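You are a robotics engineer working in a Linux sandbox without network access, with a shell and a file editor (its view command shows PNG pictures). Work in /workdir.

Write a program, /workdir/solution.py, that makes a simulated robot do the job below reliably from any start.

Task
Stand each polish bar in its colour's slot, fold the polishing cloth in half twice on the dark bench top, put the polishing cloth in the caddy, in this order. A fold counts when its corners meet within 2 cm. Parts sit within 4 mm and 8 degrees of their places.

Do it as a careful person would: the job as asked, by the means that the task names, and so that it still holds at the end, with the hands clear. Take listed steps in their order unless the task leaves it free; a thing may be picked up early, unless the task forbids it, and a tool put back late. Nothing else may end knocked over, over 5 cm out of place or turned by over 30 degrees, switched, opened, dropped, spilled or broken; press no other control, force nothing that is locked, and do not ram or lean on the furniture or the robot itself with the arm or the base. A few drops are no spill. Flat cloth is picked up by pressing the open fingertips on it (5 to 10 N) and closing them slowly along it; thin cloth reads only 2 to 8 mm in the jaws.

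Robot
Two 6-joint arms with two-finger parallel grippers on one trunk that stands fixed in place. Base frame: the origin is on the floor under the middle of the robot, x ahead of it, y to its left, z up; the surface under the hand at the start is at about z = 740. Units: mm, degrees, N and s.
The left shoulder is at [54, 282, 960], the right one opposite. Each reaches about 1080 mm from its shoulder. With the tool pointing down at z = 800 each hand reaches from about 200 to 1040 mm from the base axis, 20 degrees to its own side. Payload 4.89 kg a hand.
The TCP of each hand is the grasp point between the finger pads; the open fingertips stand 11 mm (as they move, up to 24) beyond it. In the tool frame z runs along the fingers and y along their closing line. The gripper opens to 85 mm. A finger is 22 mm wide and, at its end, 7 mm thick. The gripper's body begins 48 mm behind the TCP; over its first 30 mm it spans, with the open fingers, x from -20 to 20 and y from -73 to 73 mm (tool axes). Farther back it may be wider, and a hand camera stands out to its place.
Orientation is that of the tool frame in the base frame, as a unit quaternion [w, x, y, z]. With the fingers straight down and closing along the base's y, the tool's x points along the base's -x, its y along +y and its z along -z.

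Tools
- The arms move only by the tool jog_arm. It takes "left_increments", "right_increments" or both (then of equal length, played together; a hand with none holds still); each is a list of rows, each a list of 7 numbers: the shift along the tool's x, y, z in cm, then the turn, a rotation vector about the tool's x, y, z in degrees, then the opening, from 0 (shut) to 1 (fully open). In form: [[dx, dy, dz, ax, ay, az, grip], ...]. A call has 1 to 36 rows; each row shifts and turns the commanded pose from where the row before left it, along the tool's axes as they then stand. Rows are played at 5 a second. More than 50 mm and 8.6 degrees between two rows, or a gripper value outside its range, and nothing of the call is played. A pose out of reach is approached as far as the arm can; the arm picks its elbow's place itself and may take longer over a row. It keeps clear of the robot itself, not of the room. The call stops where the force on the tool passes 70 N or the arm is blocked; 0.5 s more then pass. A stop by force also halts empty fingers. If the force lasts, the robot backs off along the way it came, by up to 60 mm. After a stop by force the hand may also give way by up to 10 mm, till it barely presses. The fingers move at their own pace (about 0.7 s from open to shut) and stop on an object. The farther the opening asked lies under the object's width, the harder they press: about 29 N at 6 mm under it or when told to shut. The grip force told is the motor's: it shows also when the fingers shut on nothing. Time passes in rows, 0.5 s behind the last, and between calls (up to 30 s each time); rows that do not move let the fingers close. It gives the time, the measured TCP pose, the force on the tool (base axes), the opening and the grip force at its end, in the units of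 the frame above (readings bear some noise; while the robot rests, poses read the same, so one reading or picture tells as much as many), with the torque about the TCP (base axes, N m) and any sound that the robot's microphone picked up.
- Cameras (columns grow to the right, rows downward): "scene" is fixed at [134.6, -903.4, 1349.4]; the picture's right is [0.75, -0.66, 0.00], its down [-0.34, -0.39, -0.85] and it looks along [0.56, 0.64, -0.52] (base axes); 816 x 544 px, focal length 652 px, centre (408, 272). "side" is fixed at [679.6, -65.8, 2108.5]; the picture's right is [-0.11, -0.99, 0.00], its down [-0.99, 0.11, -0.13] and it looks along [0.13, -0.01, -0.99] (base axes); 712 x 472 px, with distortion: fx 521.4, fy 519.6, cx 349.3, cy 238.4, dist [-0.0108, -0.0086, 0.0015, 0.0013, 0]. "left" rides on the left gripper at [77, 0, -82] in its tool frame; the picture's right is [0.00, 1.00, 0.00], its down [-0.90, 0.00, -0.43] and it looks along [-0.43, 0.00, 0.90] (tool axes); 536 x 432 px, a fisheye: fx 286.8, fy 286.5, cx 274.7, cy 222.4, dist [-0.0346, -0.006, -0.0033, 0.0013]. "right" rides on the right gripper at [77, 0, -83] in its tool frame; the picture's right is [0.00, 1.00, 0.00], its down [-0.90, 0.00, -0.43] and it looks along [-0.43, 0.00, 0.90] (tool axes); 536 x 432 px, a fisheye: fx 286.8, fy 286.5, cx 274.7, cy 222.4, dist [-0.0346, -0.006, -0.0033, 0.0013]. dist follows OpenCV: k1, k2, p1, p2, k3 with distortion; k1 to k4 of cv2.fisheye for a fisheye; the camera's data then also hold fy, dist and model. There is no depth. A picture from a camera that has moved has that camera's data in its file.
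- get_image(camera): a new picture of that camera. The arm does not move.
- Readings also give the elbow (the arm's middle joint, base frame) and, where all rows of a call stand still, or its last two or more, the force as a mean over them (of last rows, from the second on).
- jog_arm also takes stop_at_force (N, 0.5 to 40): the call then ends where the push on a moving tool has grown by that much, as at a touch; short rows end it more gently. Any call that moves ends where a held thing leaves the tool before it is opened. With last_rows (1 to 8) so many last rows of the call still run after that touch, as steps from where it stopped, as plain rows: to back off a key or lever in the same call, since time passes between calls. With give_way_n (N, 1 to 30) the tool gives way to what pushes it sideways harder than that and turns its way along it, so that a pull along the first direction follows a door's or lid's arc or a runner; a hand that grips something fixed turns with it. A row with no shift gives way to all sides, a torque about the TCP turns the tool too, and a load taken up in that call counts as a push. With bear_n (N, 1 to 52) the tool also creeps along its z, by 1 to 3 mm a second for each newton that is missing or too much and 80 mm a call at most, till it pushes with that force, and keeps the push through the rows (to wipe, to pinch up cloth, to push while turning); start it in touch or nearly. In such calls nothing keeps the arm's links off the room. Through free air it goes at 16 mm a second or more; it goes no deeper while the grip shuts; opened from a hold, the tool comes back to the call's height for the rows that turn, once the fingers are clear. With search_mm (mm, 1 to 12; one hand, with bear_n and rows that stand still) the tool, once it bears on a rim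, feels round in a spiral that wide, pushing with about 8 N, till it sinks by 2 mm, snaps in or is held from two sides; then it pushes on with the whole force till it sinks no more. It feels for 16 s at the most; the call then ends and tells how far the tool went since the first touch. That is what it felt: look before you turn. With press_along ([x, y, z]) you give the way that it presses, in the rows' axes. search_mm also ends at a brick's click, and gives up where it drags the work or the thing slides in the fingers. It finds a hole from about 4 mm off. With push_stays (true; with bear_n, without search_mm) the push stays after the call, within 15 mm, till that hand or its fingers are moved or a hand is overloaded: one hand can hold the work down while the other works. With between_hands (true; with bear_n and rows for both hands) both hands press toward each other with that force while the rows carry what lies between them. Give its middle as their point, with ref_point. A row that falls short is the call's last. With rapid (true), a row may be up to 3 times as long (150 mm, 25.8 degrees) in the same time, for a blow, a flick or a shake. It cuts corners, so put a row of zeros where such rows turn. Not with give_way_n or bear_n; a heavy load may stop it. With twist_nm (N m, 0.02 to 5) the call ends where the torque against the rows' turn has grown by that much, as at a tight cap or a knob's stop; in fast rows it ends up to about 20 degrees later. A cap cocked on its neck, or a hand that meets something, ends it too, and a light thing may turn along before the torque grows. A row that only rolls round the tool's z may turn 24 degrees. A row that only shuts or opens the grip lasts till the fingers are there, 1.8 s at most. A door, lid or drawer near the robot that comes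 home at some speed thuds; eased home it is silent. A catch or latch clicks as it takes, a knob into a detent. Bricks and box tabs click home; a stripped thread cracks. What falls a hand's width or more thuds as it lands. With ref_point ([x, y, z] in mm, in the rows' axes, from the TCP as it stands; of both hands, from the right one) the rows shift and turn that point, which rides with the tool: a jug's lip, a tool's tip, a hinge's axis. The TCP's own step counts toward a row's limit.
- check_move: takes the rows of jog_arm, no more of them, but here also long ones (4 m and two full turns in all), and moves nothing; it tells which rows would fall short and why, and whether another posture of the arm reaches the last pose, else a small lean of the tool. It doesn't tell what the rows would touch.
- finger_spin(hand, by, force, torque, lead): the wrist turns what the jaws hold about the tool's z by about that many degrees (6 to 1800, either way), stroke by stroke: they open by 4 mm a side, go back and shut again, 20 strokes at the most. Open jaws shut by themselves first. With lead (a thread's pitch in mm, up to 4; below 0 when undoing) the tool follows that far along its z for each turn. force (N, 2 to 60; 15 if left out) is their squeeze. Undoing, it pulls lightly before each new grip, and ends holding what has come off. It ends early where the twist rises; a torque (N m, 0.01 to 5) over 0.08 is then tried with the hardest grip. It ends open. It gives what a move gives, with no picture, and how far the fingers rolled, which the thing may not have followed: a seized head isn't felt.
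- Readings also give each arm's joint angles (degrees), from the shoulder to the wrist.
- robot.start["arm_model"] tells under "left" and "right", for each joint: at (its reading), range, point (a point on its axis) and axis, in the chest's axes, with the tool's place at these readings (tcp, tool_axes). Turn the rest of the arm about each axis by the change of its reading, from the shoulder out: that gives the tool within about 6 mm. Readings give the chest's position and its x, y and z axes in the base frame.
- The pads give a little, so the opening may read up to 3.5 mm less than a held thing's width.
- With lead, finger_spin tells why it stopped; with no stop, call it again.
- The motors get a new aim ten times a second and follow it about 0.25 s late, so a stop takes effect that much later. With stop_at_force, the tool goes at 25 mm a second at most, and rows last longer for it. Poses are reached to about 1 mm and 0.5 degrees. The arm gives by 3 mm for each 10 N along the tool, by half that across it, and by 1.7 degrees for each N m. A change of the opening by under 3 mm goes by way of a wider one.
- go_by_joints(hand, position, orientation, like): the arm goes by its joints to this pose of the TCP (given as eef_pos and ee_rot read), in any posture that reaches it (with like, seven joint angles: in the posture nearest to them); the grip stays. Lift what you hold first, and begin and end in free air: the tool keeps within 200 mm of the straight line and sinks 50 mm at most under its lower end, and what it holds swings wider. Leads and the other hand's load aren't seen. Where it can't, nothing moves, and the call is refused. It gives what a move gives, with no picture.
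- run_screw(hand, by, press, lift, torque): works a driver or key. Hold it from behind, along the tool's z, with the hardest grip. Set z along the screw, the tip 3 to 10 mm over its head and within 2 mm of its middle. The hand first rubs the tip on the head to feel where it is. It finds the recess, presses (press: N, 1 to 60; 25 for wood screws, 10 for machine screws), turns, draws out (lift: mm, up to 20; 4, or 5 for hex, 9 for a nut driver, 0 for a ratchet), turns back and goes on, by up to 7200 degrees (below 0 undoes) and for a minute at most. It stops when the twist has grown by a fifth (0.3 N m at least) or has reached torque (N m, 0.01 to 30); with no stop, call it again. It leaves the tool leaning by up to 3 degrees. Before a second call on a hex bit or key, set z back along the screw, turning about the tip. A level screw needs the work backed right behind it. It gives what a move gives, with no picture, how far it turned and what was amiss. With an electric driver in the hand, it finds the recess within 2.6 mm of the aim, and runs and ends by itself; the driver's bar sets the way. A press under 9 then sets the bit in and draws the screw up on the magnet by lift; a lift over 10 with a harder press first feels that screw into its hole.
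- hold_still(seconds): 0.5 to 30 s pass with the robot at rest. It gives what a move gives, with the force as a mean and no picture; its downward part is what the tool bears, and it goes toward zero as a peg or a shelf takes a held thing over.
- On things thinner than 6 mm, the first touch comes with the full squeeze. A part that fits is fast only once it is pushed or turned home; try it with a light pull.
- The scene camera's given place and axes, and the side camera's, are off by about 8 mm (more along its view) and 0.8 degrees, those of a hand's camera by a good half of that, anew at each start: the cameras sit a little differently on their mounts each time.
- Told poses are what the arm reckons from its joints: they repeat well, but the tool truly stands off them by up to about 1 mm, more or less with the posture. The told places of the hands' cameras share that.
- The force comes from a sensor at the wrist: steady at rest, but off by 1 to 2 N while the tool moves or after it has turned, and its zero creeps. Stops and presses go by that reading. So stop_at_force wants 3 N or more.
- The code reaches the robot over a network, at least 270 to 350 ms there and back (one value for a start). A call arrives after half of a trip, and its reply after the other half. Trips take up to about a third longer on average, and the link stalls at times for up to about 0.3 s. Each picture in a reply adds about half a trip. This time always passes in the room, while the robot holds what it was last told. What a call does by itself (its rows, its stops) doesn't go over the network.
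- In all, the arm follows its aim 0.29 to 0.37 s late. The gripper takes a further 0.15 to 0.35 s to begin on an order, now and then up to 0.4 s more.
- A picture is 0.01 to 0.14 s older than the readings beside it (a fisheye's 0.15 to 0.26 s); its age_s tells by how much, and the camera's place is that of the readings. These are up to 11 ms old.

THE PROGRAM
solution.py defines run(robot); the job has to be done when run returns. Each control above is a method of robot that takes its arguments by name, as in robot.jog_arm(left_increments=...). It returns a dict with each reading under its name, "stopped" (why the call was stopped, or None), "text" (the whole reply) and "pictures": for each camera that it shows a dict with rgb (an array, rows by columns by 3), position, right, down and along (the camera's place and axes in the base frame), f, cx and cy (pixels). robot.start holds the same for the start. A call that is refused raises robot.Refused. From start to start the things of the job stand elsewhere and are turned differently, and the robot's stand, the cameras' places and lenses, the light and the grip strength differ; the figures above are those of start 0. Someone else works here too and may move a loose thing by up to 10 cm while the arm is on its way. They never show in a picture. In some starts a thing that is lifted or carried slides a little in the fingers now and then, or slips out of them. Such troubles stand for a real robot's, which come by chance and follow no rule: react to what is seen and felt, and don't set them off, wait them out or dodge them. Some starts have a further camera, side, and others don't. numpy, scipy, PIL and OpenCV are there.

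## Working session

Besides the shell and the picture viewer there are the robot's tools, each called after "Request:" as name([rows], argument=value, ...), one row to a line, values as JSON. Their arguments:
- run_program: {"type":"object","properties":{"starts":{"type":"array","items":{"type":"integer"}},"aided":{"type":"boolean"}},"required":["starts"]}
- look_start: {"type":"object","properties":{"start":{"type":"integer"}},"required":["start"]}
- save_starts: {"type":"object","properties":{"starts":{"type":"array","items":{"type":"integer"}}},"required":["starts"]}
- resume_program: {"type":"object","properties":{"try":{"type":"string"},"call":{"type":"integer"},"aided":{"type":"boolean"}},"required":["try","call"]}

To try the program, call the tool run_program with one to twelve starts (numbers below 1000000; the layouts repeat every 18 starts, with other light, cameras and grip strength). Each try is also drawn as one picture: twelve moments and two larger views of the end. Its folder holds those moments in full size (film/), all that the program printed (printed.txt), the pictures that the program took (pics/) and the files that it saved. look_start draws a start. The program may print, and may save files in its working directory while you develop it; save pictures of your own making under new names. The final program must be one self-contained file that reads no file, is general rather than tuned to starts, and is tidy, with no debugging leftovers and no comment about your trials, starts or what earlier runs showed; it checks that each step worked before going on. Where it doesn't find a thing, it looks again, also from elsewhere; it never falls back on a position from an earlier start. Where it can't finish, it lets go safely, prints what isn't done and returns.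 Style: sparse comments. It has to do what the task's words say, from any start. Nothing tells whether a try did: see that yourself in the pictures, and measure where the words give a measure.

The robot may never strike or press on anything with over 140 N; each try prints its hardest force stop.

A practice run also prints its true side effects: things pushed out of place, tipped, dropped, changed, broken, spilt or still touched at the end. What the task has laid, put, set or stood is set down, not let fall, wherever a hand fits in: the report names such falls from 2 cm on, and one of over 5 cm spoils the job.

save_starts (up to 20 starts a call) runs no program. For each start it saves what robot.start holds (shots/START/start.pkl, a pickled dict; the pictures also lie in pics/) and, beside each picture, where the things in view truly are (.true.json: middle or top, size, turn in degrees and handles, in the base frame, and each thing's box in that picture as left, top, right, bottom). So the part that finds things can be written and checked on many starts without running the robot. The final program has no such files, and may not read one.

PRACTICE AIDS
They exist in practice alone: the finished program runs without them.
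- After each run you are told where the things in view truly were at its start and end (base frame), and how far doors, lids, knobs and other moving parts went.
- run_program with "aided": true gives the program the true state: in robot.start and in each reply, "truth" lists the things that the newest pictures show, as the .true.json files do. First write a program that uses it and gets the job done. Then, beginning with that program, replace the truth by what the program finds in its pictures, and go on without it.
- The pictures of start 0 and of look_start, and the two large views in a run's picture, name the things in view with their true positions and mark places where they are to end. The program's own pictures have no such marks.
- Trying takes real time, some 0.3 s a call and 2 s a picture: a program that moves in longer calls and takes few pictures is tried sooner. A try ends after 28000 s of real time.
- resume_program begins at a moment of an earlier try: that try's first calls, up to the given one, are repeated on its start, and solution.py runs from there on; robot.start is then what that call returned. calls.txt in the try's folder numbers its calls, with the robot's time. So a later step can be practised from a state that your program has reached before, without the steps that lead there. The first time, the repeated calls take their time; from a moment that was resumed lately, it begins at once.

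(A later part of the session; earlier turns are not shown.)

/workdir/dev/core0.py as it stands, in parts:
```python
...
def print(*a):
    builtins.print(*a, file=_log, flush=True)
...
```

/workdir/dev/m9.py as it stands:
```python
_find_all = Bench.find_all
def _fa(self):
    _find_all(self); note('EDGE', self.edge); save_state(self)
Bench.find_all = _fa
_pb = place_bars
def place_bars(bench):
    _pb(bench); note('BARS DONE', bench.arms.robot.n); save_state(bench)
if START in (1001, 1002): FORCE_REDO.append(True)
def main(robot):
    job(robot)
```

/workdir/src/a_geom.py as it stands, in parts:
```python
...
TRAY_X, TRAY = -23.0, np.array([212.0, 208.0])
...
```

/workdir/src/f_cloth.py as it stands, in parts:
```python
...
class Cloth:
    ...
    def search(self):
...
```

Request:
run_program(starts=[1001,1005,1008,1009,1010,1011,1012,1013], aided=true)

```text
start 1001: the program ran to its end; ended at 960 s after 427 calls; force stops 0; side effects: kit cloth is still touched; picture: runs/025_start1001/film.png
truly, at the start (base frame, mm): black polish bar middle [777.0, 3.0, 777.0], turned 90.0 degrees; brown polish bar middle [888.0, 93.0, 777.0], turned -28.0 degrees; white polish bar middle [697.0, -498.0, 777.0], turned -152.0 degrees; green polish bar middle [740.0, 115.0, 777.0], turned 122.0 degrees; blue polish bar middle [698.0, -2.0, 777.0], turned 75.0 degrees; red polish bar middle [789.0, 185.0, 777.0], turned 47.0 degrees; polishing cloth middle [944.0, 346.0, 759.0], its own corners [[850.0, 393.0, 745.0], [925.0, 344.0, 741.0], [915.0, 269.0, 749.0], [1027.0, 449.0, 741.0]], 26% lying open; dark bench top top [945.0, 10.0, 740.0], turned -90.0 degrees; caddy top [821.0, -320.0, 748.0], turned -90.0 degrees; caddy middle [844.0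, -320.0, 758.0], turned -90.0 degrees
truly, at the end (base frame, mm): black polish bar middle [953.0, -233.0, 785.0], turned 90.0 degrees; brown polish bar middle [952.0, -268.0, 785.0], turned -90.0 degrees; white polish bar middle [953.0, -304.0, 785.0], turned -90.0 degrees; green polish bar middle [951.0, -339.0, 785.0], turned 90.0 degrees; blue polish bar middle [951.0, -373.0, 785.0], turned 89.0 degrees; red polish bar middle [952.0, -408.0, 785.0], turned 89.0 degrees; polishing cloth middle [598.0, -14.0, 791.0], its own corners [[551.0, 50.0, 759.0], [561.0, 34.0, 740.0], [570.0, 28.0, 730.0], [627.0, 47.0, 741.0]], 10% lying open; dark bench top top [945.0, 10.0, 740.0], turned -90.0 degrees; caddy top [819.0, -320.0, 748.0], turned -90.0 degrees; caddy middle [842.0, -320.0, 758.0], turned -90.0 degrees
eply = self.robot.jog_arm(**{h + "_increments": c.tolist() for h, c in chunk.items()}, **options)
  File "solution.py", line 1590, in jog_arm
    if time.time() - s.t0 > LIMIT: raise RuntimeError('dev limit')
                                   ^^^^^^^^^^^^^^^^^^^^^^^^^^^^^^^
RuntimeError: dev limit

start 1005: the program ran to its end; ended at 888 s after 413 calls; force stops 0; side effects: none; picture: runs/025_start1005/film.png
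truly, at the start (base frame, mm): black polish bar middle [743.0, -25.0, 777.0], turned 30.0 degrees; brown polish bar middle [900.0, 209.0, 777.0], turned -39.0 degrees; white polish bar middle [725.0, -234.0, 777.0], turned 171.0 degrees; green polish bar middle [709.0, 146.0, 777.0], turned 23.0 degrees; blue polish bar middle [851.0, -2.0, 777.0], turned 164.0 degrees; red polish bar middle [881.0, 444.0, 777.0], turned -77.0 degrees; polishing cloth middle [978.0, 291.0, 759.0], its own corners [[883.0, 321.0, 748.0], [952.0, 287.0, 741.0], [949.0, 213.0, 741.0], [1045.0, 376.0, 741.0]], 23% lying open; dark bench top top [995.0, 10.0, 740.0], turned -90.0 degrees; caddy top [871.0, -320.0, 748.0], turned -90.0 degrees
truly, at the end (base frame, mm): black polish bar middle [1002.0, -233.0, 785.0], turned -90.0 degrees; brown polish bar middle [1003.0, -269.0, 785.0], turned -90.0 degrees; white polish bar middle [1002.0, -303.0, 785.0], turned 89.0 degrees; green polish bar middle [1003.0, -338.0, 785.0], turned -90.0 degrees; blue polish bar middle [1003.0, -374.0, 785.0], turned 90.0 degrees; red polish bar middle [1003.0, -408.0, 785.0], turned -90.0 degrees; polishing cloth middle [873.0, -321.0, 754.0], its own corners [[943.0, -252.0, 749.0], [951.0, -251.0, 757.0], [951.0, -247.0, 750.0], [934.0, -247.0, 749.0]], 26% lying open; dark bench top top [995.0, 10.0, 740.0], turned -90.0 degrees; caddy top [870.0, -320.0, 748.0], turned -90.0 degrees; caddy middle [893.0, -320.0, 758.0], turned -90.0 degrees
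The bars stand in their slots and the folded cloth lies in the caddy.

start 1008: the program ran to its end; ended at 688 s after 324 calls; force stops 0; side effects: none; picture: runs/025_start1008/film.png
truly, at the start (base frame, mm): black polish bar middle [759.0, -62.0, 777.0], turned 61.0 degrees; brown polish bar middle [698.0, -32.0, 777.0], turned 78.0 degrees; white polish bar middle [662.0, -262.0, 777.0], turned -132.0 degrees; green polish bar middle [814.0, 388.0, 778.0], turned 83.0 degrees; blue polish bar middle [822.0, -116.0, 777.0], turned 146.0 degrees; red polish bar middle [780.0, 7.0, 777.0], turned -92.0 degrees; polishing cloth middle [879.0, 285.0, 761.0], its own corners [[825.0, 374.0, 741.0], [832.0, 270.0, 743.0], [834.0, 236.0, 750.0], [983.0, 351.0, 741.0]], 25% lying open; dark bench top top [945.0, -40.0, 740.0], turned -90.0 degrees; caddy top [821.0, -370.0, 748.0], turned -90.0 degrees
truly, at the end (base frame, mm): black polish bar middle [952.0, -284.0, 785.0], turned 90.0 degrees; brown polish bar middle [953.0, -318.0, 785.0], turned 89.0 degrees; white polish bar middle [952.0, -353.0, 785.0], turned -90.0 degrees; green polish bar middle [953.0, -388.0, 785.0], turned 91.0 degrees; blue polish bar middle [953.0, -423.0, 785.0], turned 90.0 degrees; red polish bar middle [952.0, -458.0, 785.0], turned -89.0 degrees; polishing cloth middle [820.0, -374.0, 754.0], its own corners [[903.0, -308.0, 749.0], [884.0, -299.0, 760.0], [896.0, -294.0, 756.0], [897.0, -302.0, 749.0]], 26% lying open; dark bench top top [945.0, -40.0, 740.0], turned -90.0 degrees; caddy top [820.0, -370.0, 748.0], turned -90.0 degrees; caddy middle [843.0, -370.0, 758.0], turned -90.0 degrees
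The bars stand in their slots and the folded cloth lies in the caddy.

start 1009: the program ran to its end; ended at 703 s after 347 calls; force stops 0; side effects: none; picture: runs/025_start1009/film.png
truly, at the start (base frame, mm): black polish bar middle [759.0, -211.0, 777.0], turned -84.0 degrees; brown polish bar middle [816.0, -107.0, 777.0], turned -88.0 degrees; white polish bar middle [642.0, -305.0, 777.0], turned -85.0 degrees; green polish bar middle [715.0, -13.0, 777.0], turned 87.0 degrees; blue polish bar middle [703.0, -211.0, 777.0], turned -86.0 degrees; red polish bar middle [662.0, 36.0, 777.0], turned -18.0 degrees; polishing cloth middle [922.0, 259.0, 758.0], its own corners [[871.0, 359.0, 741.0], [904.0, 277.0, 741.0], [869.0, 205.0, 751.0], [1028.0, 322.0, 741.0]], 27% lying open; dark bench top top [945.0, -90.0, 740.0], turned -90.0 degrees; caddy top [821.0, -420.0, 748.0], turned -90.0 degrees; caddy middle [844.0, -420.0, 758.0], turned -90.0 degrees
truly, at the end (base frame, mm): black polish bar middle [953.0, -333.0, 785.0], turned -90.0 degrees; brown polish bar middle [952.0, -368.0, 785.0], turned -92.0 degrees; white polish bar middle [951.0, -404.0, 785.0], turned -90.0 degrees; green polish bar middle [953.0, -439.0, 785.0], turned 90.0 degrees; blue polish bar middle [952.0, -474.0, 785.0], turned -90.0 degrees; red polish bar middle [952.0, -508.0, 785.0], turned -90.0 degrees; polishing cloth middle [824.0, -422.0, 752.0], its own corners [[909.0, -356.0, 749.0], [902.0, -352.0, 759.0], [905.0, -351.0, 757.0], [904.0, -355.0, 750.0]], 26% lying open; dark bench top top [945.0, -90.0, 740.0], turned -90.0 degrees; caddy top [819.0, -421.0, 748.0], turned -90.0 degrees; caddy middle [842.0, -420.0, 758.0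], turned -90.0 degrees
The bars stand in their slots and the folded cloth lies in the caddy.

start 1010: the program ran to its end; ended at 728 s after 353 calls; force stops 0; side effects: none; picture: runs/025_start1010/film.png
truly, at the start (base frame, mm): black polish bar middle [760.0, -253.0, 777.0], turned 78.0 degrees; brown polish bar middle [643.0, 48.0, 777.0], turned 37.0 degrees; white polish bar middle [622.0, -176.0, 777.0], turned -17.0 degrees; green polish bar middle [900.0, 105.0, 777.0], turned -142.0 degrees; blue polish bar middle [884.0, -219.0, 777.0], turned -122.0 degrees; red polish bar middle [735.0, 208.0, 777.0], turned 155.0 degrees; polishing cloth middle [950.0, 287.0, 758.0], its own corners [[882.0, 363.0, 741.0], [934.0, 297.0, 741.0], [903.0, 249.0, 741.0], [1057.0, 346.0, 741.0]], 26% lying open; dark bench top top [945.0, -90.0, 740.0], turned -90.0 degrees; caddy top [821.0, -420.0, 748.0], turned -90.0 degrees
truly, at the end (base frame, mm): black polish bar middle [951.0, -332.0, 785.0], turned 89.0 degrees; brown polish bar middle [950.0, -368.0, 785.0], turned -90.0 degrees; white polish bar middle [950.0, -403.0, 785.0], turned -90.0 degrees; green polish bar middle [950.0, -438.0, 785.0], turned -90.0 degrees; blue polish bar middle [949.0, -473.0, 785.0], turned -90.0 degrees; red polish bar middle [949.0, -508.0, 785.0], turned 91.0 degrees; polishing cloth middle [820.0, -422.0, 752.0], its own corners [[901.0, -353.0, 749.0], [897.0, -352.0, 758.0], [900.0, -350.0, 756.0], [896.0, -350.0, 750.0]], 25% lying open; dark bench top top [945.0, -90.0, 740.0], turned -90.0 degrees; caddy top [816.0, -419.0, 748.0], turned -90.0 degrees; caddy middle [839.0, -419.0, 758.0], turned -90.0 degrees
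The bars stand in their slots and the folded cloth lies in the caddy.

start 1011: the program ran to its end; ended at 867 s after 416 calls; force stops 0; side effects: none; picture: runs/025_start1011/film.png
truly, at the start (base frame, mm): black polish bar middle [670.0, -501.0, 777.0], turned 117.0 degrees; brown polish bar middle [846.0, 88.0, 777.0], turned -4.0 degrees; white polish bar middle [716.0, -254.0, 777.0], turned -52.0 degrees; green polish bar middle [793.0, 12.0, 777.0], turned -62.0 degrees; blue polish bar middle [636.0, -130.0, 777.0], turned 30.0 degrees; red polish bar middle [658.0, -67.0, 777.0], turned 143.0 degrees; polishing cloth middle [856.0, 296.0, 760.0], its own corners [[756.0, 335.0, 744.0], [830.0, 291.0, 742.0], [818.0, 234.0, 741.0], [909.0, 386.0, 741.0]], 23% lying open; dark bench top top [945.0, -90.0, 740.0], turned -90.0 degrees; caddy top [821.0, -420.0, 748.0], turned -90.0 degrees; caddy middle [844.0, -420.0, 758.0], turned -90.0 degrees
truly, at the end (base frame, mm): black polish bar middle [954.0, -333.0, 785.0], turned 90.0 degrees; brown polish bar middle [952.0, -367.0, 785.0], turned -92.0 degrees; white polish bar middle [953.0, -403.0, 785.0], turned -90.0 degrees; green polish bar middle [952.0, -438.0, 785.0], turned -91.0 degrees; blue polish bar middle [952.0, -473.0, 785.0], turned 90.0 degrees; red polish bar middle [953.0, -507.0, 785.0], turned 89.0 degrees; polishing cloth middle [822.0, -422.0, 752.0], its own corners [[902.0, -353.0, 749.0], [896.0, -347.0, 757.0], [900.0, -346.0, 755.0], [898.0, -350.0, 750.0]], 26% lying open; dark bench top top [945.0, -90.0, 740.0], turned -90.0 degrees; caddy top [820.0, -420.0, 748.0], turned -90.0 degrees; caddy middle [843.0, -420.0, 758.0], turned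 -90.0 degrees
The bars stand in their slots and the folded cloth lies in the caddy.

start 1012: the program ran to its end; ended at 841 s after 408 calls; force stops 0; side effects: none; picture: runs/025_start1012/film.png
truly, at the start (base frame, mm): black polish bar middle [909.0, -139.0, 777.0], turned -152.0 degrees; brown polish bar middle [709.0, -123.0, 777.0], turned -124.0 degrees; white polish bar middle [678.0, -184.0, 777.0], turned -103.0 degrees; green polish bar middle [737.0, 212.0, 777.0], turned -75.0 degrees; blue polish bar middle [745.0, -200.0, 777.0], turned 95.0 degrees; red polish bar middle [872.0, -31.0, 777.0], turned 158.0 degrees; polishing cloth middle [965.0, 299.0, 762.0], its own corners [[866.0, 330.0, 754.0], [924.0, 282.0, 743.0], [950.0, 212.0, 741.0], [1035.0, 391.0, 741.0]], 25% lying open; dark bench top top [945.0, -40.0, 740.0], turned -90.0 degrees; caddy top [821.0, -370.0, 748.0], turned -90.0 degrees; caddy middle [844.0, -370.0, 758.0], turned -90.0 degrees
truly, at the end (base frame, mm): black polish bar middle [949.0, -284.0, 785.0], turned -91.0 degrees; brown polish bar middle [948.0, -319.0, 785.0], turned -91.0 degrees; white polish bar middle [949.0, -353.0, 785.0], turned -91.0 degrees; green polish bar middle [948.0, -388.0, 785.0], turned -91.0 degrees; blue polish bar middle [946.0, -423.0, 785.0], turned 89.0 degrees; red polish bar middle [945.0, -458.0, 785.0], turned 88.0 degrees; polishing cloth middle [816.0, -370.0, 752.0], its own corners [[898.0, -301.0, 750.0], [898.0, -299.0, 759.0], [899.0, -302.0, 759.0], [898.0, -307.0, 749.0]], 26% lying open; dark bench top top [945.0, -40.0, 740.0], turned -90.0 degrees; caddy top [814.0, -367.0, 748.0], turned -91.0 degrees; caddy middle [837.0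, -368.0, 758.0], turned -91.0 degrees
The bars stand in their slots and the folded cloth lies in the caddy.

start 1013: the program ran to its end; ended at 950 s after 447 calls; force stops 0; side effects: none; picture: runs/025_start1013/film.png
truly, at the start (base frame, mm): black polish bar middle [883.0, -148.0, 777.0], turned -102.0 degrees; brown polish bar middle [898.0, 139.0, 777.0], turned -57.0 degrees; white polish bar middle [674.0, -477.0, 777.0], turned 108.0 degrees; green polish bar middle [681.0, 137.0, 777.0], turned 131.0 degrees; blue polish bar middle [860.0, 80.0, 777.0], turned 168.0 degrees; red polish bar middle [673.0, 15.0, 777.0], turned 43.0 degrees; polishing cloth middle [945.0, 347.0, 759.0], its own corners [[850.0, 388.0, 745.0], [921.0, 354.0, 741.0], [929.0, 275.0, 755.0], [1031.0, 448.0, 741.0]], 27% lying open; dark bench top top [945.0, 10.0, 740.0], turned -90.0 degrees; caddy top [821.0, -320.0, 748.0], turned -90.0 degrees; caddy middle [844.0, -320.0, 758.0], turned -90.0 degrees
truly, at the end (base frame, mm): black polish bar middle [950.0, -232.0, 785.0], turned -90.0 degrees; brown polish bar middle [950.0, -266.0, 785.0], turned -90.0 degrees; white polish bar middle [949.0, -303.0, 785.0], turned 90.0 degrees; green polish bar middle [949.0, -338.0, 785.0], turned 91.0 degrees; blue polish bar middle [948.0, -372.0, 785.0], turned 90.0 degrees; red polish bar middle [950.0, -407.0, 785.0], turned 91.0 degrees; polishing cloth middle [691.0, 60.0, 743.0], its own corners [[613.0, 226.0, 741.0], [616.0, 222.0, 746.0], [628.0, -107.0, 743.0], [620.0, -102.0, 741.0]], 50% lying open; dark bench top top [945.0, 10.0, 740.0], turned -90.0 degrees; caddy top [816.0, -320.0, 748.0], turned -90.0 degrees; caddy middle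 [839.0, -320.0, 758.0], turned -90.0 degrees
eply = self.robot.jog_arm(**{h + "_increments": c.tolist() for h, c in chunk.items()}, **options)
  File "solution.py", line 1590, in jog_arm
    if time.time() - s.t0 > LIMIT: raise RuntimeError('dev limit')
                                   ^^^^^^^^^^^^^^^^^^^^^^^^^^^^^^^
RuntimeError: dev limit
```

```bash
cd /workdir; cat > dev/rep.py <<'E'
import sys,glob,re
for d in sorted(glob.glob(f'/workdir/runs/{sys.argv[1]}_start*'),key=lambda s:int(s.split('start')[-1])):
    L=open(d+'/log.txt').read().split('\n'); out=[]; n=0
    for l in L:
        m=re.match(r'\[(\d+)\]',l); n=m[1] if m else n
        if 'left the tool' in l and m and l.split()[2]==l.split('(')[-1][0]: out.append(f'slip@{n}')
        if 'blocked' in l and m: out.append(f'BLOCK@{n}')
        l=l.strip()[2:] if l.strip().startswith('#') else ''
        if l.startswith('BARS DONE'): out.append(f'|bars{n}|')
        if l.startswith('found'): out.append('f:'+l.split()[1].split('[')[0])
        if l.startswith('stretched'): out.append('s'+l.split()[1][:3])
        if l.startswith('OPEN'): out.append(f'OPEN{n}')
        if l.startswith(('SLIP','SHORT','UNTANGLE','RELOCATED','Traceback')): out.append(l.split()[0]+f'@{n}')
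        if l.startswith('front'): out.append('.')
        if l.startswith('ends'): out.append('e'+'/'.join(str(round(float(x))) for x in re.search(r'\]\] \[(.*?)\]',l)[1].split(',')))
        if l.startswith('CHECK'):
            g=sorted(int(x) for x in re.findall(r'\d\d:(\d+)',l)); m=re.match(r'CHECK \[.*?\] \[(.*?)\] (\S+)',l)
            out.append(f"C({m[1].replace(' ','')} {m[2]} g{g[1] if g[2]>100 else g[-1]})")
        if l.startswith('IN TRAY'): out.append('TRAY'+l.split()[2][:5])
    print(d.split('start')[-1],f'n={n}',' '.join(out).replace('. .','..').replace('. .','..'))
E
python3 dev/rep.py 025
```

```text
1001 n=427 f:black f:brown f:green f:blue |bars129| s303 s286 s218 s388 s336 OPEN284 ... e7/3 C(3.0,7.0 0.96 g9) ... e7/3 C(4.4,-0.2 0.97 g11) C(3.6,0.3 0.97 g11) .. TRAY-13.8 C(9.1,2.9 0.95 g10) Traceback@427
1005 n=413 slip@52 f:brown slip@149 f:red slip@173 f:red f:white f:green |bars201| s339 s260 OPEN277 ... e3/0 C(6.8,4.0 0.97 g7) ... e3/4 C(0.4,4.3 0.96 g11) slip@372 C(-0.2,4.5 0.96 g11) ... TRAY-15.8 C(4.4,5.6 0.93 g19)
1008 n=324 f:brown |bars121| s287 s259 OPEN196 ... e4/2 C(6.8,3.9 0.97 g5) .. e3/3 C(-1.2,1.4 0.96 g13) slip@283 C(1.8,0.0 0.96 g13) ... TRAY-14.2 C(3.5,2.2 0.93 g24)
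1009 n=347 f:green slip@103 f:red slip@114 f:red slip@125 f:red |bars145| s365 s248 OPEN211 ... e6/4 C(7.1,4.8 0.97 g10) ... e3/2 C(-1.6,3.8 0.96 g12) slip@306 C(0.0,3.1 0.96 g13) ... TRAY-10.2 C(-0.8,8.8 0.94 g13)
1010 n=353 |bars137| s413 s249 OPEN217 ... e5/3 C(5.5,4.7 0.97 g9) ... e1/3 C(0.3,1.4 0.96 g10) C(1.0,0.8 0.96 g9) ... TRAY-11.1 C(1.0,8.0 0.94 g10)
1011 n=416 slip@24 f:black slip@69 f:None f:white slip@110 f:white f:white f:green |bars188| s343 s264 OPEN256 ... e4/3 C(6.3,5.9 0.96 g6) ... e3/3 C(-0.7,1.0 0.97 g10) C(0.5,2.1 0.96 g11) ...... TRAY-11.8 C(0.7,9.6 0.95 g12)
1012 n=408 f:red f:white |bars170| s354 s276 OPEN236 ... e4/3 OPEN272 ... e5/2 C(5.5,6.4 0.97 g6) ... e3/3 C(-0.3,1.9 0.97 g11) slip@367 C(0.7,2.0 0.97 g11) ... TRAY-17.2 C(0.6,6.2 0.97 g13)
1013 n=447 |bars133| s373 s162 UNTANGLE@245 slip@274 SLIP@274 s427 s298 UNTANGLE@327 s245 s424 s310 OPEN408 ... e5/3 Traceback@447
```

```bash
cd /workdir; ls; wc -l src/*.py dev/harness.py dev/m9.py; python3 dev/rep.py 025
```

```text
dev
pics
runs
shots
solution.py
src
src_v1
src_v2
src_v3
src_v4
src_v5
start0
  211 src/a_geom.py
  283 src/b_fit.py
  134 src/c_arms.py
  420 src/d_bars.py
   95 src/e_shape.py
  390 src/f_cloth.py
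   29 src/g_run.py
  105 dev/harness.py
   10 dev/m9.py
 1677 total
1001 n=427 f:black f:brown f:green f:blue |bars129| s303 s286 s218 s388 s336 OPEN284 ... e7/3 C(3.0,7.0 0.96 g9) ... e7/3 C(4.4,-0.2 0.97 g11) C(3.6,0.3 0.97 g11) .. TRAY-13.8 C(9.1,2.9 0.95 g10) Traceback@427
1005 n=413 slip@52 f:brown slip@149 f:red slip@173 f:red f:white f:green |bars201| s339 s260 OPEN277 ... e3/0 C(6.8,4.0 0.97 g7) ... e3/4 C(0.4,4.3 0.96 g11) slip@372 C(-0.2,4.5 0.96 g11) ... TRAY-15.8 C(4.4,5.6 0.93 g19)
1008 n=324 f:brown |bars121| s287 s259 OPEN196 ... e4/2 C(6.8,3.9 0.97 g5) .. e3/3 C(-1.2,1.4 0.96 g13) slip@283 C(1.8,0.0 0.96 g13) ... TRAY-14.2 C(3.5,2.2 0.93 g24)
1009 n=347 f:green slip@103 f:red slip@114 f:red slip@125 f:red |bars145| s365 s248 OPEN211 ... e6/4 C(7.1,4.8 0.97 g10) ... e3/2 C(-1.6,3.8 0.96 g12) slip@306 C(0.0,3.1 0.96 g13) ... TRAY-10.2 C(-0.8,8.8 0.94 g13)
1010 n=353 |bars137| s413 s249 OPEN217 ... e5/3 C(5.5,4.7 0.97 g9) ... e1/3 C(0.3,1.4 0.96 g10) C(1.0,0.8 0.96 g9) ... TRAY-11.1 C(1.0,8.0 0.94 g10)
1011 n=416 slip@24 f:black slip@69 f:None f:white slip@110 f:white f:white f:green |bars188| s343 s264 OPEN256 ... e4/3 C(6.3,5.9 0.96 g6) ... e3/3 C(-0.7,1.0 0.97 g10) C(0.5,2.1 0.96 g11) ...... TRAY-11.8 C(0.7,9.6 0.95 g12)
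1012 n=408 f:red f:white |bars170| s354 s276 OPEN236 ... e4/3 OPEN272 ... e5/2 C(5.5,6.4 0.97 g6) ... e3/3 C(-0.3,1.9 0.97 g11) slip@367 C(0.7,2.0 0.97 g11) ... TRAY-17.2 C(0.6,6.2 0.97 g13)
1013 n=447 |bars133| s373 s162 UNTANGLE@245 slip@274 SLIP@274 s427 s298 UNTANGLE@327 s245 s424 s310 OPEN408 ... e5/3 Traceback@447
```

```bash
cd /workdir; cat src/a_geom.py src/b_fit.py
```

```text
"""Pack the polishing kit: bars into their slots, cloth spread, folded twice and laid in the caddy."""
import contextlib
import itertools

import cv2
import numpy as np
from scipy import ndimage
from scipy.optimize import least_squares, linear_sum_assignment
from scipy.spatial.transform import Rotation

HANDS = ("left", "right")
UP = np.array([0.0, 0.0, 1.0])
BENCH = 740.0

COLOURS = ("black", "brown", "white", "green", "blue", "red")
TONES = {  # log(red / green), log(blue / green) and their spreads
    "black": (0.05, -0.03, 0.12, 0.12), "brown": (0.38, -0.36, 0.09, 0.15), "white": (0.03, -0.07, 0.11, 0.14),
    "green": (-0.48, -0.45, 0.24, 0.24), "blue": (-0.31, 0.42, 0.2, 0.26), "red": (1.02, -0.1, 0.42, 0.24),
    "wood": (0.29, -0.42, 0.16, 0.22), "bench": (0.0, 0.0, 0.08, 0.1),
}

BAR, BAR_ROUNDING = np.array([36.0, 26.0, 75.0]), 2.5
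CADDY = np.array([274.0, 224.0, 36.0])  # its x points to the row of slots
CADDY_FLOOR = 8.0
TRAY_X, TRAY = -23.0, np.array([212.0, 208.0])
SLOT_X, SLOT = 109.5, np.array([39.0, 29.0])
SLOT_YS = 35.0 * np.arange(2.5, -3, -1)


class Failure(Exception):
    pass


# ---------------------------------------------------------------- geometry

def unit(v):
    v = np.asarray(v, float)
    return v / np.maximum(np.linalg.norm(v, axis=-1, keepdims=True), 1e-9)


def heading(degrees):
    a = np.radians(degrees)
    return np.array([np.cos(a), np.sin(a), 0.0])


def bearing(v):
    return float(np.degrees(np.arctan2(v[1], v[0])))


def wrap(degrees, period=360.0):
    return (degrees + period / 2) % period - period / 2


def dist(a, b):
    return float(np.linalg.norm(np.asarray(a, float) - b))


def at(xy, z):
    return np.array([xy[0], xy[1], z], float)


def turn(vector):
    return Rotation.from_rotvec(vector, degrees=True).as_matrix()


def rotvec(R):
    return Rotation.from_matrix(R).as_rotvec(degrees=True)


def tool(yaw=0.0, lean=0.0, roll=0.0):
    """Fingers down, the camera looking along heading yaw; lean swings them toward it, roll to its left."""
    return turn(yaw * UP) @ turn([roll, 0, 0]) @ turn([0, -lean, 0]) @ np.diag([-1.0, 1.0, -1.0])


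def tip_length(width):
    return float(np.interp(width, [0, 20, 42, 60, 85], [24, 23.6, 21.6, 18.5, 11]))


def box_points(xs, ys, zs):
    return np.array(list(itertools.product(xs, ys, zs)), float)


# ---------------------------------------------------------------- pictures

class View:
    """A picture of a hand camera with the tool pose at which it was taken."""

    def __init__(self, hand, picture, tcp, axes, width, error):
        self.hand, self.tcp, self.axes, self.width = hand, tcp, axes, width
        self.rgb = np.ascontiguousarray(picture["rgb"], np.uint8)
        self.focal = np.array([picture["f"], picture.get("fy", picture["f"])])
        self.centre = np.array([picture["cx"], picture["cy"]])
        self.fisheye = picture.get("model") == "fisheye"
        self.k = np.array(picture.get("dist", np.zeros(5)), float)
        frame = np.column_stack([picture["right"], picture["down"], picture["along"]])
        self.told = np.array(picture["position"], float), Rotation.from_matrix(frame).as_matrix()
        self.correct(error)
        self.colour = cv2.GaussianBlur(self.rgb.astype(np.float32), (0, 0), 0.7)
        self.tones = self._tones()
        self._maps = {}

    def corrected(self, error):
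        position, frame = self.told
        return position + frame @ error[:3], frame @ turn(error[3:])

    def correct(self, error):
        self.position, self.frame = self.corrected(error)
        self.clear = self._clear_mask()

    def _radius(self, theta):
        t = theta * theta
        return theta * (1 + t * (self.k[0] + t * (self.k[1] + t * (self.k[2] + t * self.k[3]))))

    def project(self, points, pose=None):
        position, frame = pose or (self.position, self.frame)
        c = (np.asarray(points, float) - position) @ frame
        r = np.maximum(np.hypot(c[..., 0], c[..., 1]), 1e-9)
        theta = np.minimum(np.arctan2(r, c[..., 2]), 1.5)
        radius = self._radius(theta) if self.fisheye else np.tan(theta)
        return self.centre + self.focal * c[..., :2] * (radius / r)[..., None]

    def local_rays(self, pixels):
        m = (np.asarray(pixels, float) - self.centre) / self.focal
        r = np.maximum(np.hypot(m[..., 0], m[..., 1]), 1e-9)
        theta = r.copy() if self.fisheye else np.arctan(r)
        for _ in range(8 * self.fisheye):
            theta += r - self._radius(theta)
        return np.concatenate([m * (np.sin(theta) / r)[..., None], np.cos(theta)[..., None]], -1)

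    def rays(self, pixels):
        return self.local_rays(pixels) @ self.frame.T

    def on_level(self, pixels, z):
        d = self.rays(pixels)
        return self.position + d * ((z - self.position[2]) / np.minimum(d[..., 2], -1e-3))[..., None]

    def outline(self, points):
        """Pixel outline of the convex hull of the points."""
        a, b = np.triu_indices(len(points), 1)
        t = np.linspace(0, 1, 5)[:, None, None]
        pixels = self.project(points[a] * t + points[b] * (1 - t)).reshape(-1, 2)
        return cv2.convexHull(np.round(pixels).astype(np.int32))

    def _clear_mask(self):
        clear = np.zeros(self.rgb.shape[:2], np.uint8)
        cv2.circle(clear, self.centre.astype(int).tolist(), int(0.99 * self.focal[0]), 1, -1)
        w, tip = self.width / 2, tip_length(self.width)
        parts = [box_points((-38, 32), (-40, 40), (-70, -52))]
        for s in (-1, 1):
            parts.append(box_points((-13, 13), (s * (w - 1), s * (w + 16)), (tip + 1.5, tip - 42)))
            parts.append(np.vstack([box_points((-19, 19), (s * w, s * (w + 33)), (tip - 30, tip - 50)),
                                    box_points((-22, 22), (s * 8, s * 76), (-62, -72))]))
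        for part in parts:
            cv2.fillConvexPoly(clear, self.outline(self.tcp + part @ self.axes.T), 0)
        return clear

    def _tones(self):
        """Red and blue against green, and lightness, as logarithms relative to the bench top."""
        log = np.log(self.colour + 4)
        pixels = self.project(Plan((660, -560), (1020, 560), 8).points(BENCH))
        seen = self.sample(log, pixels)[self.sees(pixels)]
        seen = seen[(np.ptp(seen, axis=1) < 0.25) & (seen.mean(1) > 4.0)]
        log -= np.median(seen, 0) if len(seen) > 20 else np.float32(4.95)
        return np.dstack([log[..., 0] - log[..., 1], log[..., 2] - log[..., 1], log.mean(2)])

    def likeness(self, name):
        """How much each pixel looks like the named colour, from 0 to 1."""
        if name not in self._maps:
            red, blue, light = np.moveaxis(self.tones, -1, 0)
            if name == "cloth":
                value = np.clip((-blue - np.maximum(1.5 * red, -3 * red)) / 0.36, 0, 1) * (light > -1.3)
            else:
                r, b, r_spread, b_spread = TONES[name]
                value = np.exp(-0.5 * (((red - r) / r_spread) ** 2 + ((blue - b) / b_spread) ** 2) ** 2)
            if name == "black":
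                value *= np.clip((-light - 0.15) / 0.35, 0, 1)
            elif name == "white":
                value *= np.clip((light - 1.5 * blue - 0.08) / 0.22, 0, 1)
            self._maps[name] = value.astype(np.float32)
        return self._maps[name]

    def forget(self):
        self._maps.clear()

    def sample(self, image, pixels):
        flat = np.asarray(pixels, np.float32).reshape(-1, 2)
        padded = np.pad(flat, ((0, 1024 - len(flat) % 1024), (0, 0))).reshape(-1, 1024, 2)
        values = cv2.remap(image, padded, None, cv2.INTER_LINEAR, borderValue=0)
        values = values.reshape(-1, *image.shape[2:])[:len(flat)]
        return values.reshape(*np.shape(pixels)[:-1], *image.shape[2:])

    def sees(self, pixels):
        return self.sample(self.clear * 255, pixels) > 250


class Plan:
    """A raster over the bench as seen from above: rows run along x, columns along y."""

    def __init__(self, low, high, step):
        self.low, self.step = np.array(low, float), step
        self.xy = np.stack(np.meshgrid(*(np.arange(a, b, step) for a, b in zip(low, high)), indexing="ij"), -1)
        self.shape = self.xy.shape[:2]

    def points(self, z):
        return np.concatenate([self.xy, np.full((*self.shape, 1), z)], -1)

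    def place(self, col_row):
        return self.low + np.asarray(col_row, float)[..., ::-1] * self.step

    def cell(self, xy):
        return ((np.asarray(xy, float)[..., :2] - self.low) / self.step)[..., ::-1]


# ---------------------------------------------------------------- rigid things

class Box:
    """A rigid thing with the edges by which it is fitted to pictures."""

    def __init__(self, name, size, centre, axes, spacing, rounding=0.0):
        self.name, self.size, self.centre, self.axes = name, size, np.array(centre, float), axes
        self.rounding, self.quality, self.frame = rounding, 0.0, np.eye(3)
        self.edges = []
        for k in range(3):
            i, j = (k + 1) % 3, (k + 2) % 3
            for a, b in itertools.product((-1, 1), repeat=2):
                n, m = a * np.eye(3)[i], b * np.eye(3)[j]
                self.add_edge((n + m) * size / 2, np.eye(3)[k] * size, spacing, n, m)

    def add_edge(self, middle, span, spacing, face, other_face):
        count = max(int(np.linalg.norm(span) / spacing), 3)
        for t in (np.arange(count) + 0.5) / count - 0.5:
            self.edges.append([middle + 0.88 * t * span, unit(span), face, other_face])

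    @property
    def yaw(self):
        return bearing(self.axes[:, 0])

    def world(self, local):
        return self.centre + np.asarray(local, float) @ self.axes.T

    def local(self, points):
        return (np.asarray(points, float) - self.centre) @ self.axes

    def corners(self):
        return self.world(box_points(*[(-s / 2, s / 2) for s in self.size]))

    def gap(self, points):
        return np.linalg.norm(np.maximum(np.abs(self.local(points)) - self.size / 2, 0), axis=-1)

    def hides(self, eye, points):
        start, half = self.local(eye), self.size / 2 + 1.0
        run = self.local(points) - start
        run[np.abs(run) < 1e-6] = 1e-6
        t0, t1 = (-half - start) / run, (half - start) / run
        enter, leave = np.minimum(t0, t1).max(-1), np.maximum(t0, t1).min(-1)
        return (enter < leave) & (enter < 0.985) & (leave > 0)

    def moved(self, change):
        return self.centre + self.frame @ change[:3], turn(self.frame @ change[3:]) @ self.axes


def make_bar(name, centre, axes):
    return Box(name, BAR, centre, axes, 3.5, BAR_ROUNDING)


def make_caddy(xy, yaw):
    caddy = Box("wood", CADDY, at(xy, BENCH + CADDY[2] / 2), turn(yaw * UP), 9)
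    openings = [((TRAY_X, 0), TRAY, 12)] + [((SLOT_X, y), SLOT, 6) for y in SLOT_YS]
    for middle, size, spacing in openings:
        for k, side in itertools.product((0, 1), (-1, 1)):
            offset = np.eye(3)[k] * side * size[k] / 2
            caddy.add_edge(at(middle, CADDY[2] / 2) + offset, np.eye(3)[1 - k] * size[1 - k], spacing, UP, UP)
    return caddy


def visible_edges(view, box, others, outline_only=False):
    """Points on the box's edges that the view shows: (model points, pixels, outward normals, on outline)."""
    local, along, face, other_face = np.moveaxis(np.array(box.edges), 1, 0)
    sight = unit(box.local(view.position) - local)
    facing = np.stack([(sight * face).sum(1), (sight * other_face).sum(1)])
    outline = (facing.max(0) > 0.08) & (facing.min(0) < -0.03)
    keep = outline.copy() if outline_only else outline | (facing.min(0) > 0.12)
    bulge = unit(face * np.abs(facing[1])[:, None] + other_face * np.abs(facing[0])[:, None])
    local = local + box.rounding * (bulge - face - other_face)
    points = box.world(local)
    pixels = view.project(points)
    normal = unit(view.project(box.world(local + along)) - pixels)[:, ::-1] * [1, -1]
    inward = view.project(box.world(local - face - other_face)) - pixels
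    normal *= np.where((inward * normal).sum(1) > 0, -1, 1)[:, None]
    keep &= view.sees(pixels) & (np.linalg.norm(points - view.position, axis=1) < 620)
    for other in others:
        if other is not box and not (other.name == "wood" and lies_in_tray(box, other)):
            keep &= ~other.hides(view.position, points)
    return local[keep], pixels[keep], normal[keep], outline[keep]


def edge_marks(view, box, others, reach, by_likeness):
    """Where the picture shows the box's edges: (model points, picture normals, offsets, found, on outline)."""
    edges = visible_edges(view, box, others, by_likeness)
    steps = np.arange(-reach - 1.5, reach + 1.6, 0.5)
    line = edges[1][:, None] + edges[2][:, None] * steps[:, None]
    keep = view.sees(line).all(1)
    local, pixels, normal, outline, line = (part[keep] for part in (*edges, line))
    if by_likeness:
        profile = view.sample(view.likeness(box.name), line)
        strength, floor = profile[:, :-4] - profile[:, 4:], 0.15
    else:
        profile = view.sample(view.colour, line)
        strength, floor = np.linalg.norm(profile[:, :-2] - profile[:, 2:], axis=-1)[:, 1:-1], 4.0
    steps = steps[2:-2]
    best = (strength * np.exp(-0.5 * (steps / (1.2 * reach)) ** 2))[:, 1:-1].argmax(1) + 1
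    before, peak, after = (strength[np.arange(len(best)), best + d] for d in (-1, 0, 1))
    shift = np.clip(0.5 * (after - before) / np.maximum(2 * peak - before - after, 1e-6), -1, 1)
    found = (peak > floor) & (np.abs(shift) < 1)
    return local, normal, (pixels * normal).sum(1) + steps[best] + 0.5 * shift, found, outline


def snap(view, box, others, changes):
    """Applies that one of the changes which lays the box's edges best on the picture's."""
    local, _, normal, _ = visible_edges(view, box, others)
    if len(local):
        poses = [box.moved(change) for change in changes]
        pixels = view.project([centre + local @ axes.T for centre, axes in poses])
        step = view.sample(view.colour, pixels + 1.5 * normal) - view.sample(view.colour, pixels - 1.5 * normal)
        score = (np.minimum(np.linalg.norm(step, axis=-1), 35) * view.sees(pixels)).mean(1)
        box.centre, box.axes = poses[score.argmax()]


def lies_in_tray(box, caddy):
    return bool((np.abs(caddy.local(box.centre)[:2] - (TRAY_X, 0)) < TRAY / 2).all())


STANDING = np.array([30, 30, 0, 0, 0, 30.0])
LOOSE = np.array([15, 15, 15, 15, 15, 15.0])
ROUGH = ((10, True), (5, True), (2.5, False), (1.5, False))
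FINE = ((3, False), (1.5, False))


def fit_boxes(views, boxes, others=(), stages=ROUGH, freedom=STANDING, errors=None):
    """Moves the boxes onto their edges in the views; with errors, also corrects the cameras' mounts."""
    free = np.flatnonzero(freedom)
    spread = np.concatenate([np.tile([5, 5, 5, 0.5, 0.5, 0.5], 2 * (errors is not None)), np.tile(freedom[free], len(boxes))])
    first = 12 * (errors is not None)
    for reach, by_likeness in stages:
        marks = []
        for view in views:
            parts = [edge_marks(view, box, [*boxes, *others], reach, by_likeness) for box in boxes]
            owner = np.concatenate([np.full(p[3].sum(), k) for k, p in enumerate(parts)])
            marks.append((view, owner, *(np.concatenate([p[i][p[3]] for p in parts]) for i in range(3))))

        def poses(x):
            changes = np.zeros((len(boxes), 6))
            changes[:, free] = x[first:].reshape(len(boxes), -1)
            return [box.moved(change) for box, change in zip(boxes, changes)]

        def residuals(x):
            centres, axes = map(np.array, zip(*poses(x)))
            out = [0.3 * x / spread]
            for view, owner, local, normal, offset in marks:
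                pose = view.corrected(x[:12].reshape(2, 6)[HANDS.index(view.hand)]) if first else None
                points = centres[owner] + np.einsum("nij,nj->ni", axes[owner], local)
                out.append((view.project(points, pose) * normal).sum(1) - offset)
            return np.concatenate(out)

        x = np.zeros(len(spread))
        if first:
            x[:12] = np.concatenate([errors[hand] for hand in HANDS])
        x = least_squares(residuals, x, loss="cauchy", f_scale=0.3 * reach, max_nfev=12, x_scale=spread, ftol=1e-4).x
        for box, pose in zip(boxes, poses(x)):
            box.centre, box.axes = pose
        if first:
            errors.update(zip(HANDS, x[:12].reshape(2, 6)))
            for view in views:
                view.correct(errors[view.hand])
    for box in boxes:
        box.quality = fit_quality(views, box, [*boxes, *others])


def fit_quality(views, box, others):
    """Share of the visible outline that lies on an edge, times how well the colour inside agrees."""
    hits, inside = [], []
    for view in views:
        local, normal, offset, found, outline = edge_marks(view, box, others, 2.5, False)
        if outline.any():
            miss = np.abs((view.project(box.world(local)) * normal).sum(1) - offset)
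            hits.append((found & (miss < 1.3))[outline])
            inset = local[outline] - 4 * np.sign(local[outline]) * (np.abs(local[outline]) > box.size / 2 - 2.5)
            inside.append(view.sample(view.likeness(box.name), view.project(box.world(inset))))
    if sum(map(len, hits)) < 12:
        return 0.0
    return float(np.concatenate(hits).mean() * min(1, np.concatenate(inside).mean() / 0.55))


def agreement(views, name, points, others=()):
    """Mean likeness over the views of points shaped (..., samples, 3); nearer views count more."""
    total, weights = 0.0, 0.0
    for view in views:
        pixels = view.project(points)
        weight = view.sees(pixels) * np.minimum(1, (300 / np.linalg.norm(points - view.position, axis=-1)) ** 3)
        for other in others:
            weight = weight * ~other.hides(view.position, points)
        total = total + (weight * view.sample(view.likeness(name), pixels)).sum(-1)
        weights = weights + weight.sum(-1)
    return total / (weights + 0.08 * points.shape[-2])


def within_cloth(views, points, others=()):
    """Whether every view of a point shows cloth there."""
    seen, inside = np.zeros(points.shape[:-1], int), np.ones(points.shape[:-1], bool)
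    for view in views:
        pixels = view.project(points)
        sees = view.sees(pixels)
        for other in others:
            sees &= ~other.hides(view.position, points)
        seen += sees
        inside &= ~sees | (view.sample(view.likeness("cloth"), pixels) > 0.5)
    return inside & (seen > 0)


def peaks(score, count, radius):
    tops = np.argwhere((score == ndimage.maximum_filter(score, radius)) & (score > 0.12))
    return sorted(map(tuple, tops), key=lambda cell: -score[cell])[:count]


RESTS = (np.eye(3), turn([0, 90, 0]), turn([90, 0, 0]))


def find_bar(views, name, others, near=None, rests=RESTS[:1]):
    """Places within reach where the bar of this colour may be, the likeliest first."""
    plan = Plan((570, -720), (1150, 680), 6) if near is None else Plan(near[:2] - 150, near[:2] + 150, 5)
    caddy = next((box for box in others if box.name == "wood"), None)
    bars = [box for box in others if box is not caddy]
    results = []
    for rest in rests:
        height = np.abs(rest[2]) @ BAR
        levels = BENCH + height * np.array([0.95, 0.8, 0.55, 0.3])
        score = agreement(views, name, np.stack([plan.points(z) for z in levels], -2))
        score -= ndimage.uniform_filter(score, int(130 / plan.step))
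        score *= np.min([np.linalg.norm(plan.xy - shoulder[:2], axis=-1) for shoulder in SHOULDER.values()], 0) < REACH
        for cell in peaks(score, 5, int(40 / plan.step)):
            bar = make_bar(name, at(plan.xy[cell], BENCH + height / 2), rest)
            if caddy and caddy.gap(at(bar.centre, BENCH + 10)) == 0:
                bar.centre[2] += CADDY_FLOOR
            shifts = box_points(np.arange(-16, 17, 4), np.arange(-16, 17, 4), [0]) * (1 if rest is RESTS[0] else 1.5)
            inner = box_points(*[np.linspace(3 - s / 2, s / 2 - 3, 3) for s in BAR]) @ rest.T
            turns = np.array([turn(a * UP) for a in range(0, 180, 12)])
            points = bar.centre + shifts[:, None, None] + np.einsum("aij,nj->ani", turns, inner)
            fits = ndimage.uniform_filter1d(agreement(views, name, points), 2, axis=1, mode="wrap")
            i, a = np.unravel_index(fits.argmax(), fits.shape)
            bar.centre, bar.axes = bar.centre + shifts[i], turns[a] @ rest
            if all(dist(bar.centre, other.centre) > 20 for other in bars):
                bar.quality = fits.max()
                results.append((bar, fits.max() * score[cell]))
    return [bar for bar, _ in sorted(results, key=lambda r: -r[1])]


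def find_caddy(views):
    """Finds the square wooden tray, then on which of its sides the slots are."""
    plan = Plan((520, -800), (1300, 760), 6)
    wood, bench = (agreement(views, name, plan.points(BENCH + 22)[..., None, :]) for name in ("wood", "bench"))
    grid = (np.indices((65, 65)).transpose(1, 2, 0) - 32) * plan.step
    matches = []
    for yaw in range(0, 90, 5):
        beyond = np.abs(grid @ turn(yaw * UP)[:2, :2]).max(-1) - CADDY[1] / 2
        inner, ring = beyond < 0, (beyond > 8) & (beyond < 30)
        score = cv2.filter2D(wood - bench, -1, inner / inner.sum() - ring / ring.sum())
        matches.append((score.max(), yaw, *plan.xy.reshape(-1, 2)[score.argmax()]))
    score, yaw, *xy = max(matches)
    if score < 0.6:
        return None
    band = box_points(np.arange(80, 137, 4), np.arange(-104, 105, 4), [12])
    choices = [make_caddy(xy - TRAY_X * heading(a)[:2], a) for a in wrap(yaw + np.arange(0, 360, 90))]
    for choice in choices:
        fit_boxes(views, [choice], stages=((12, True),) + ROUGH[:3])
    note('caddy choices', score, *choices)
    return max(choices, key=lambda c: c.quality + sum(agreement(views, name, c.world(band)) for name in ("green", "blue", "red")))


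def slot_colours(views, caddy):
    marks = box_points((86.5, 133), (-9, 0, 9), [CADDY[2] / 2])
    points = caddy.world(marks + np.outer(SLOT_YS, [0, 1, 0])[:, None])
    votes = np.array([agreement(views, name, points) for name in COLOURS])
    names, slots = linear_sum_assignment(-votes)
    return {COLOURS[n]: SLOT_YS[s] for n, s in zip(names, slots)}


def refit_bar(views, bar, others, turns=(0, 30, 60, 90, 120, 150)):
    """The best of several fits that begin at different turns."""
    fits = [make_bar(bar.name, bar.centre, turn(a * UP) @ bar.axes) for a in turns]
    for fit in fits:
        fit_boxes(views, [fit], others)
        if fit.quality > 0.9:
            break
    return max(fits, key=lambda fit: fit.quality)
```

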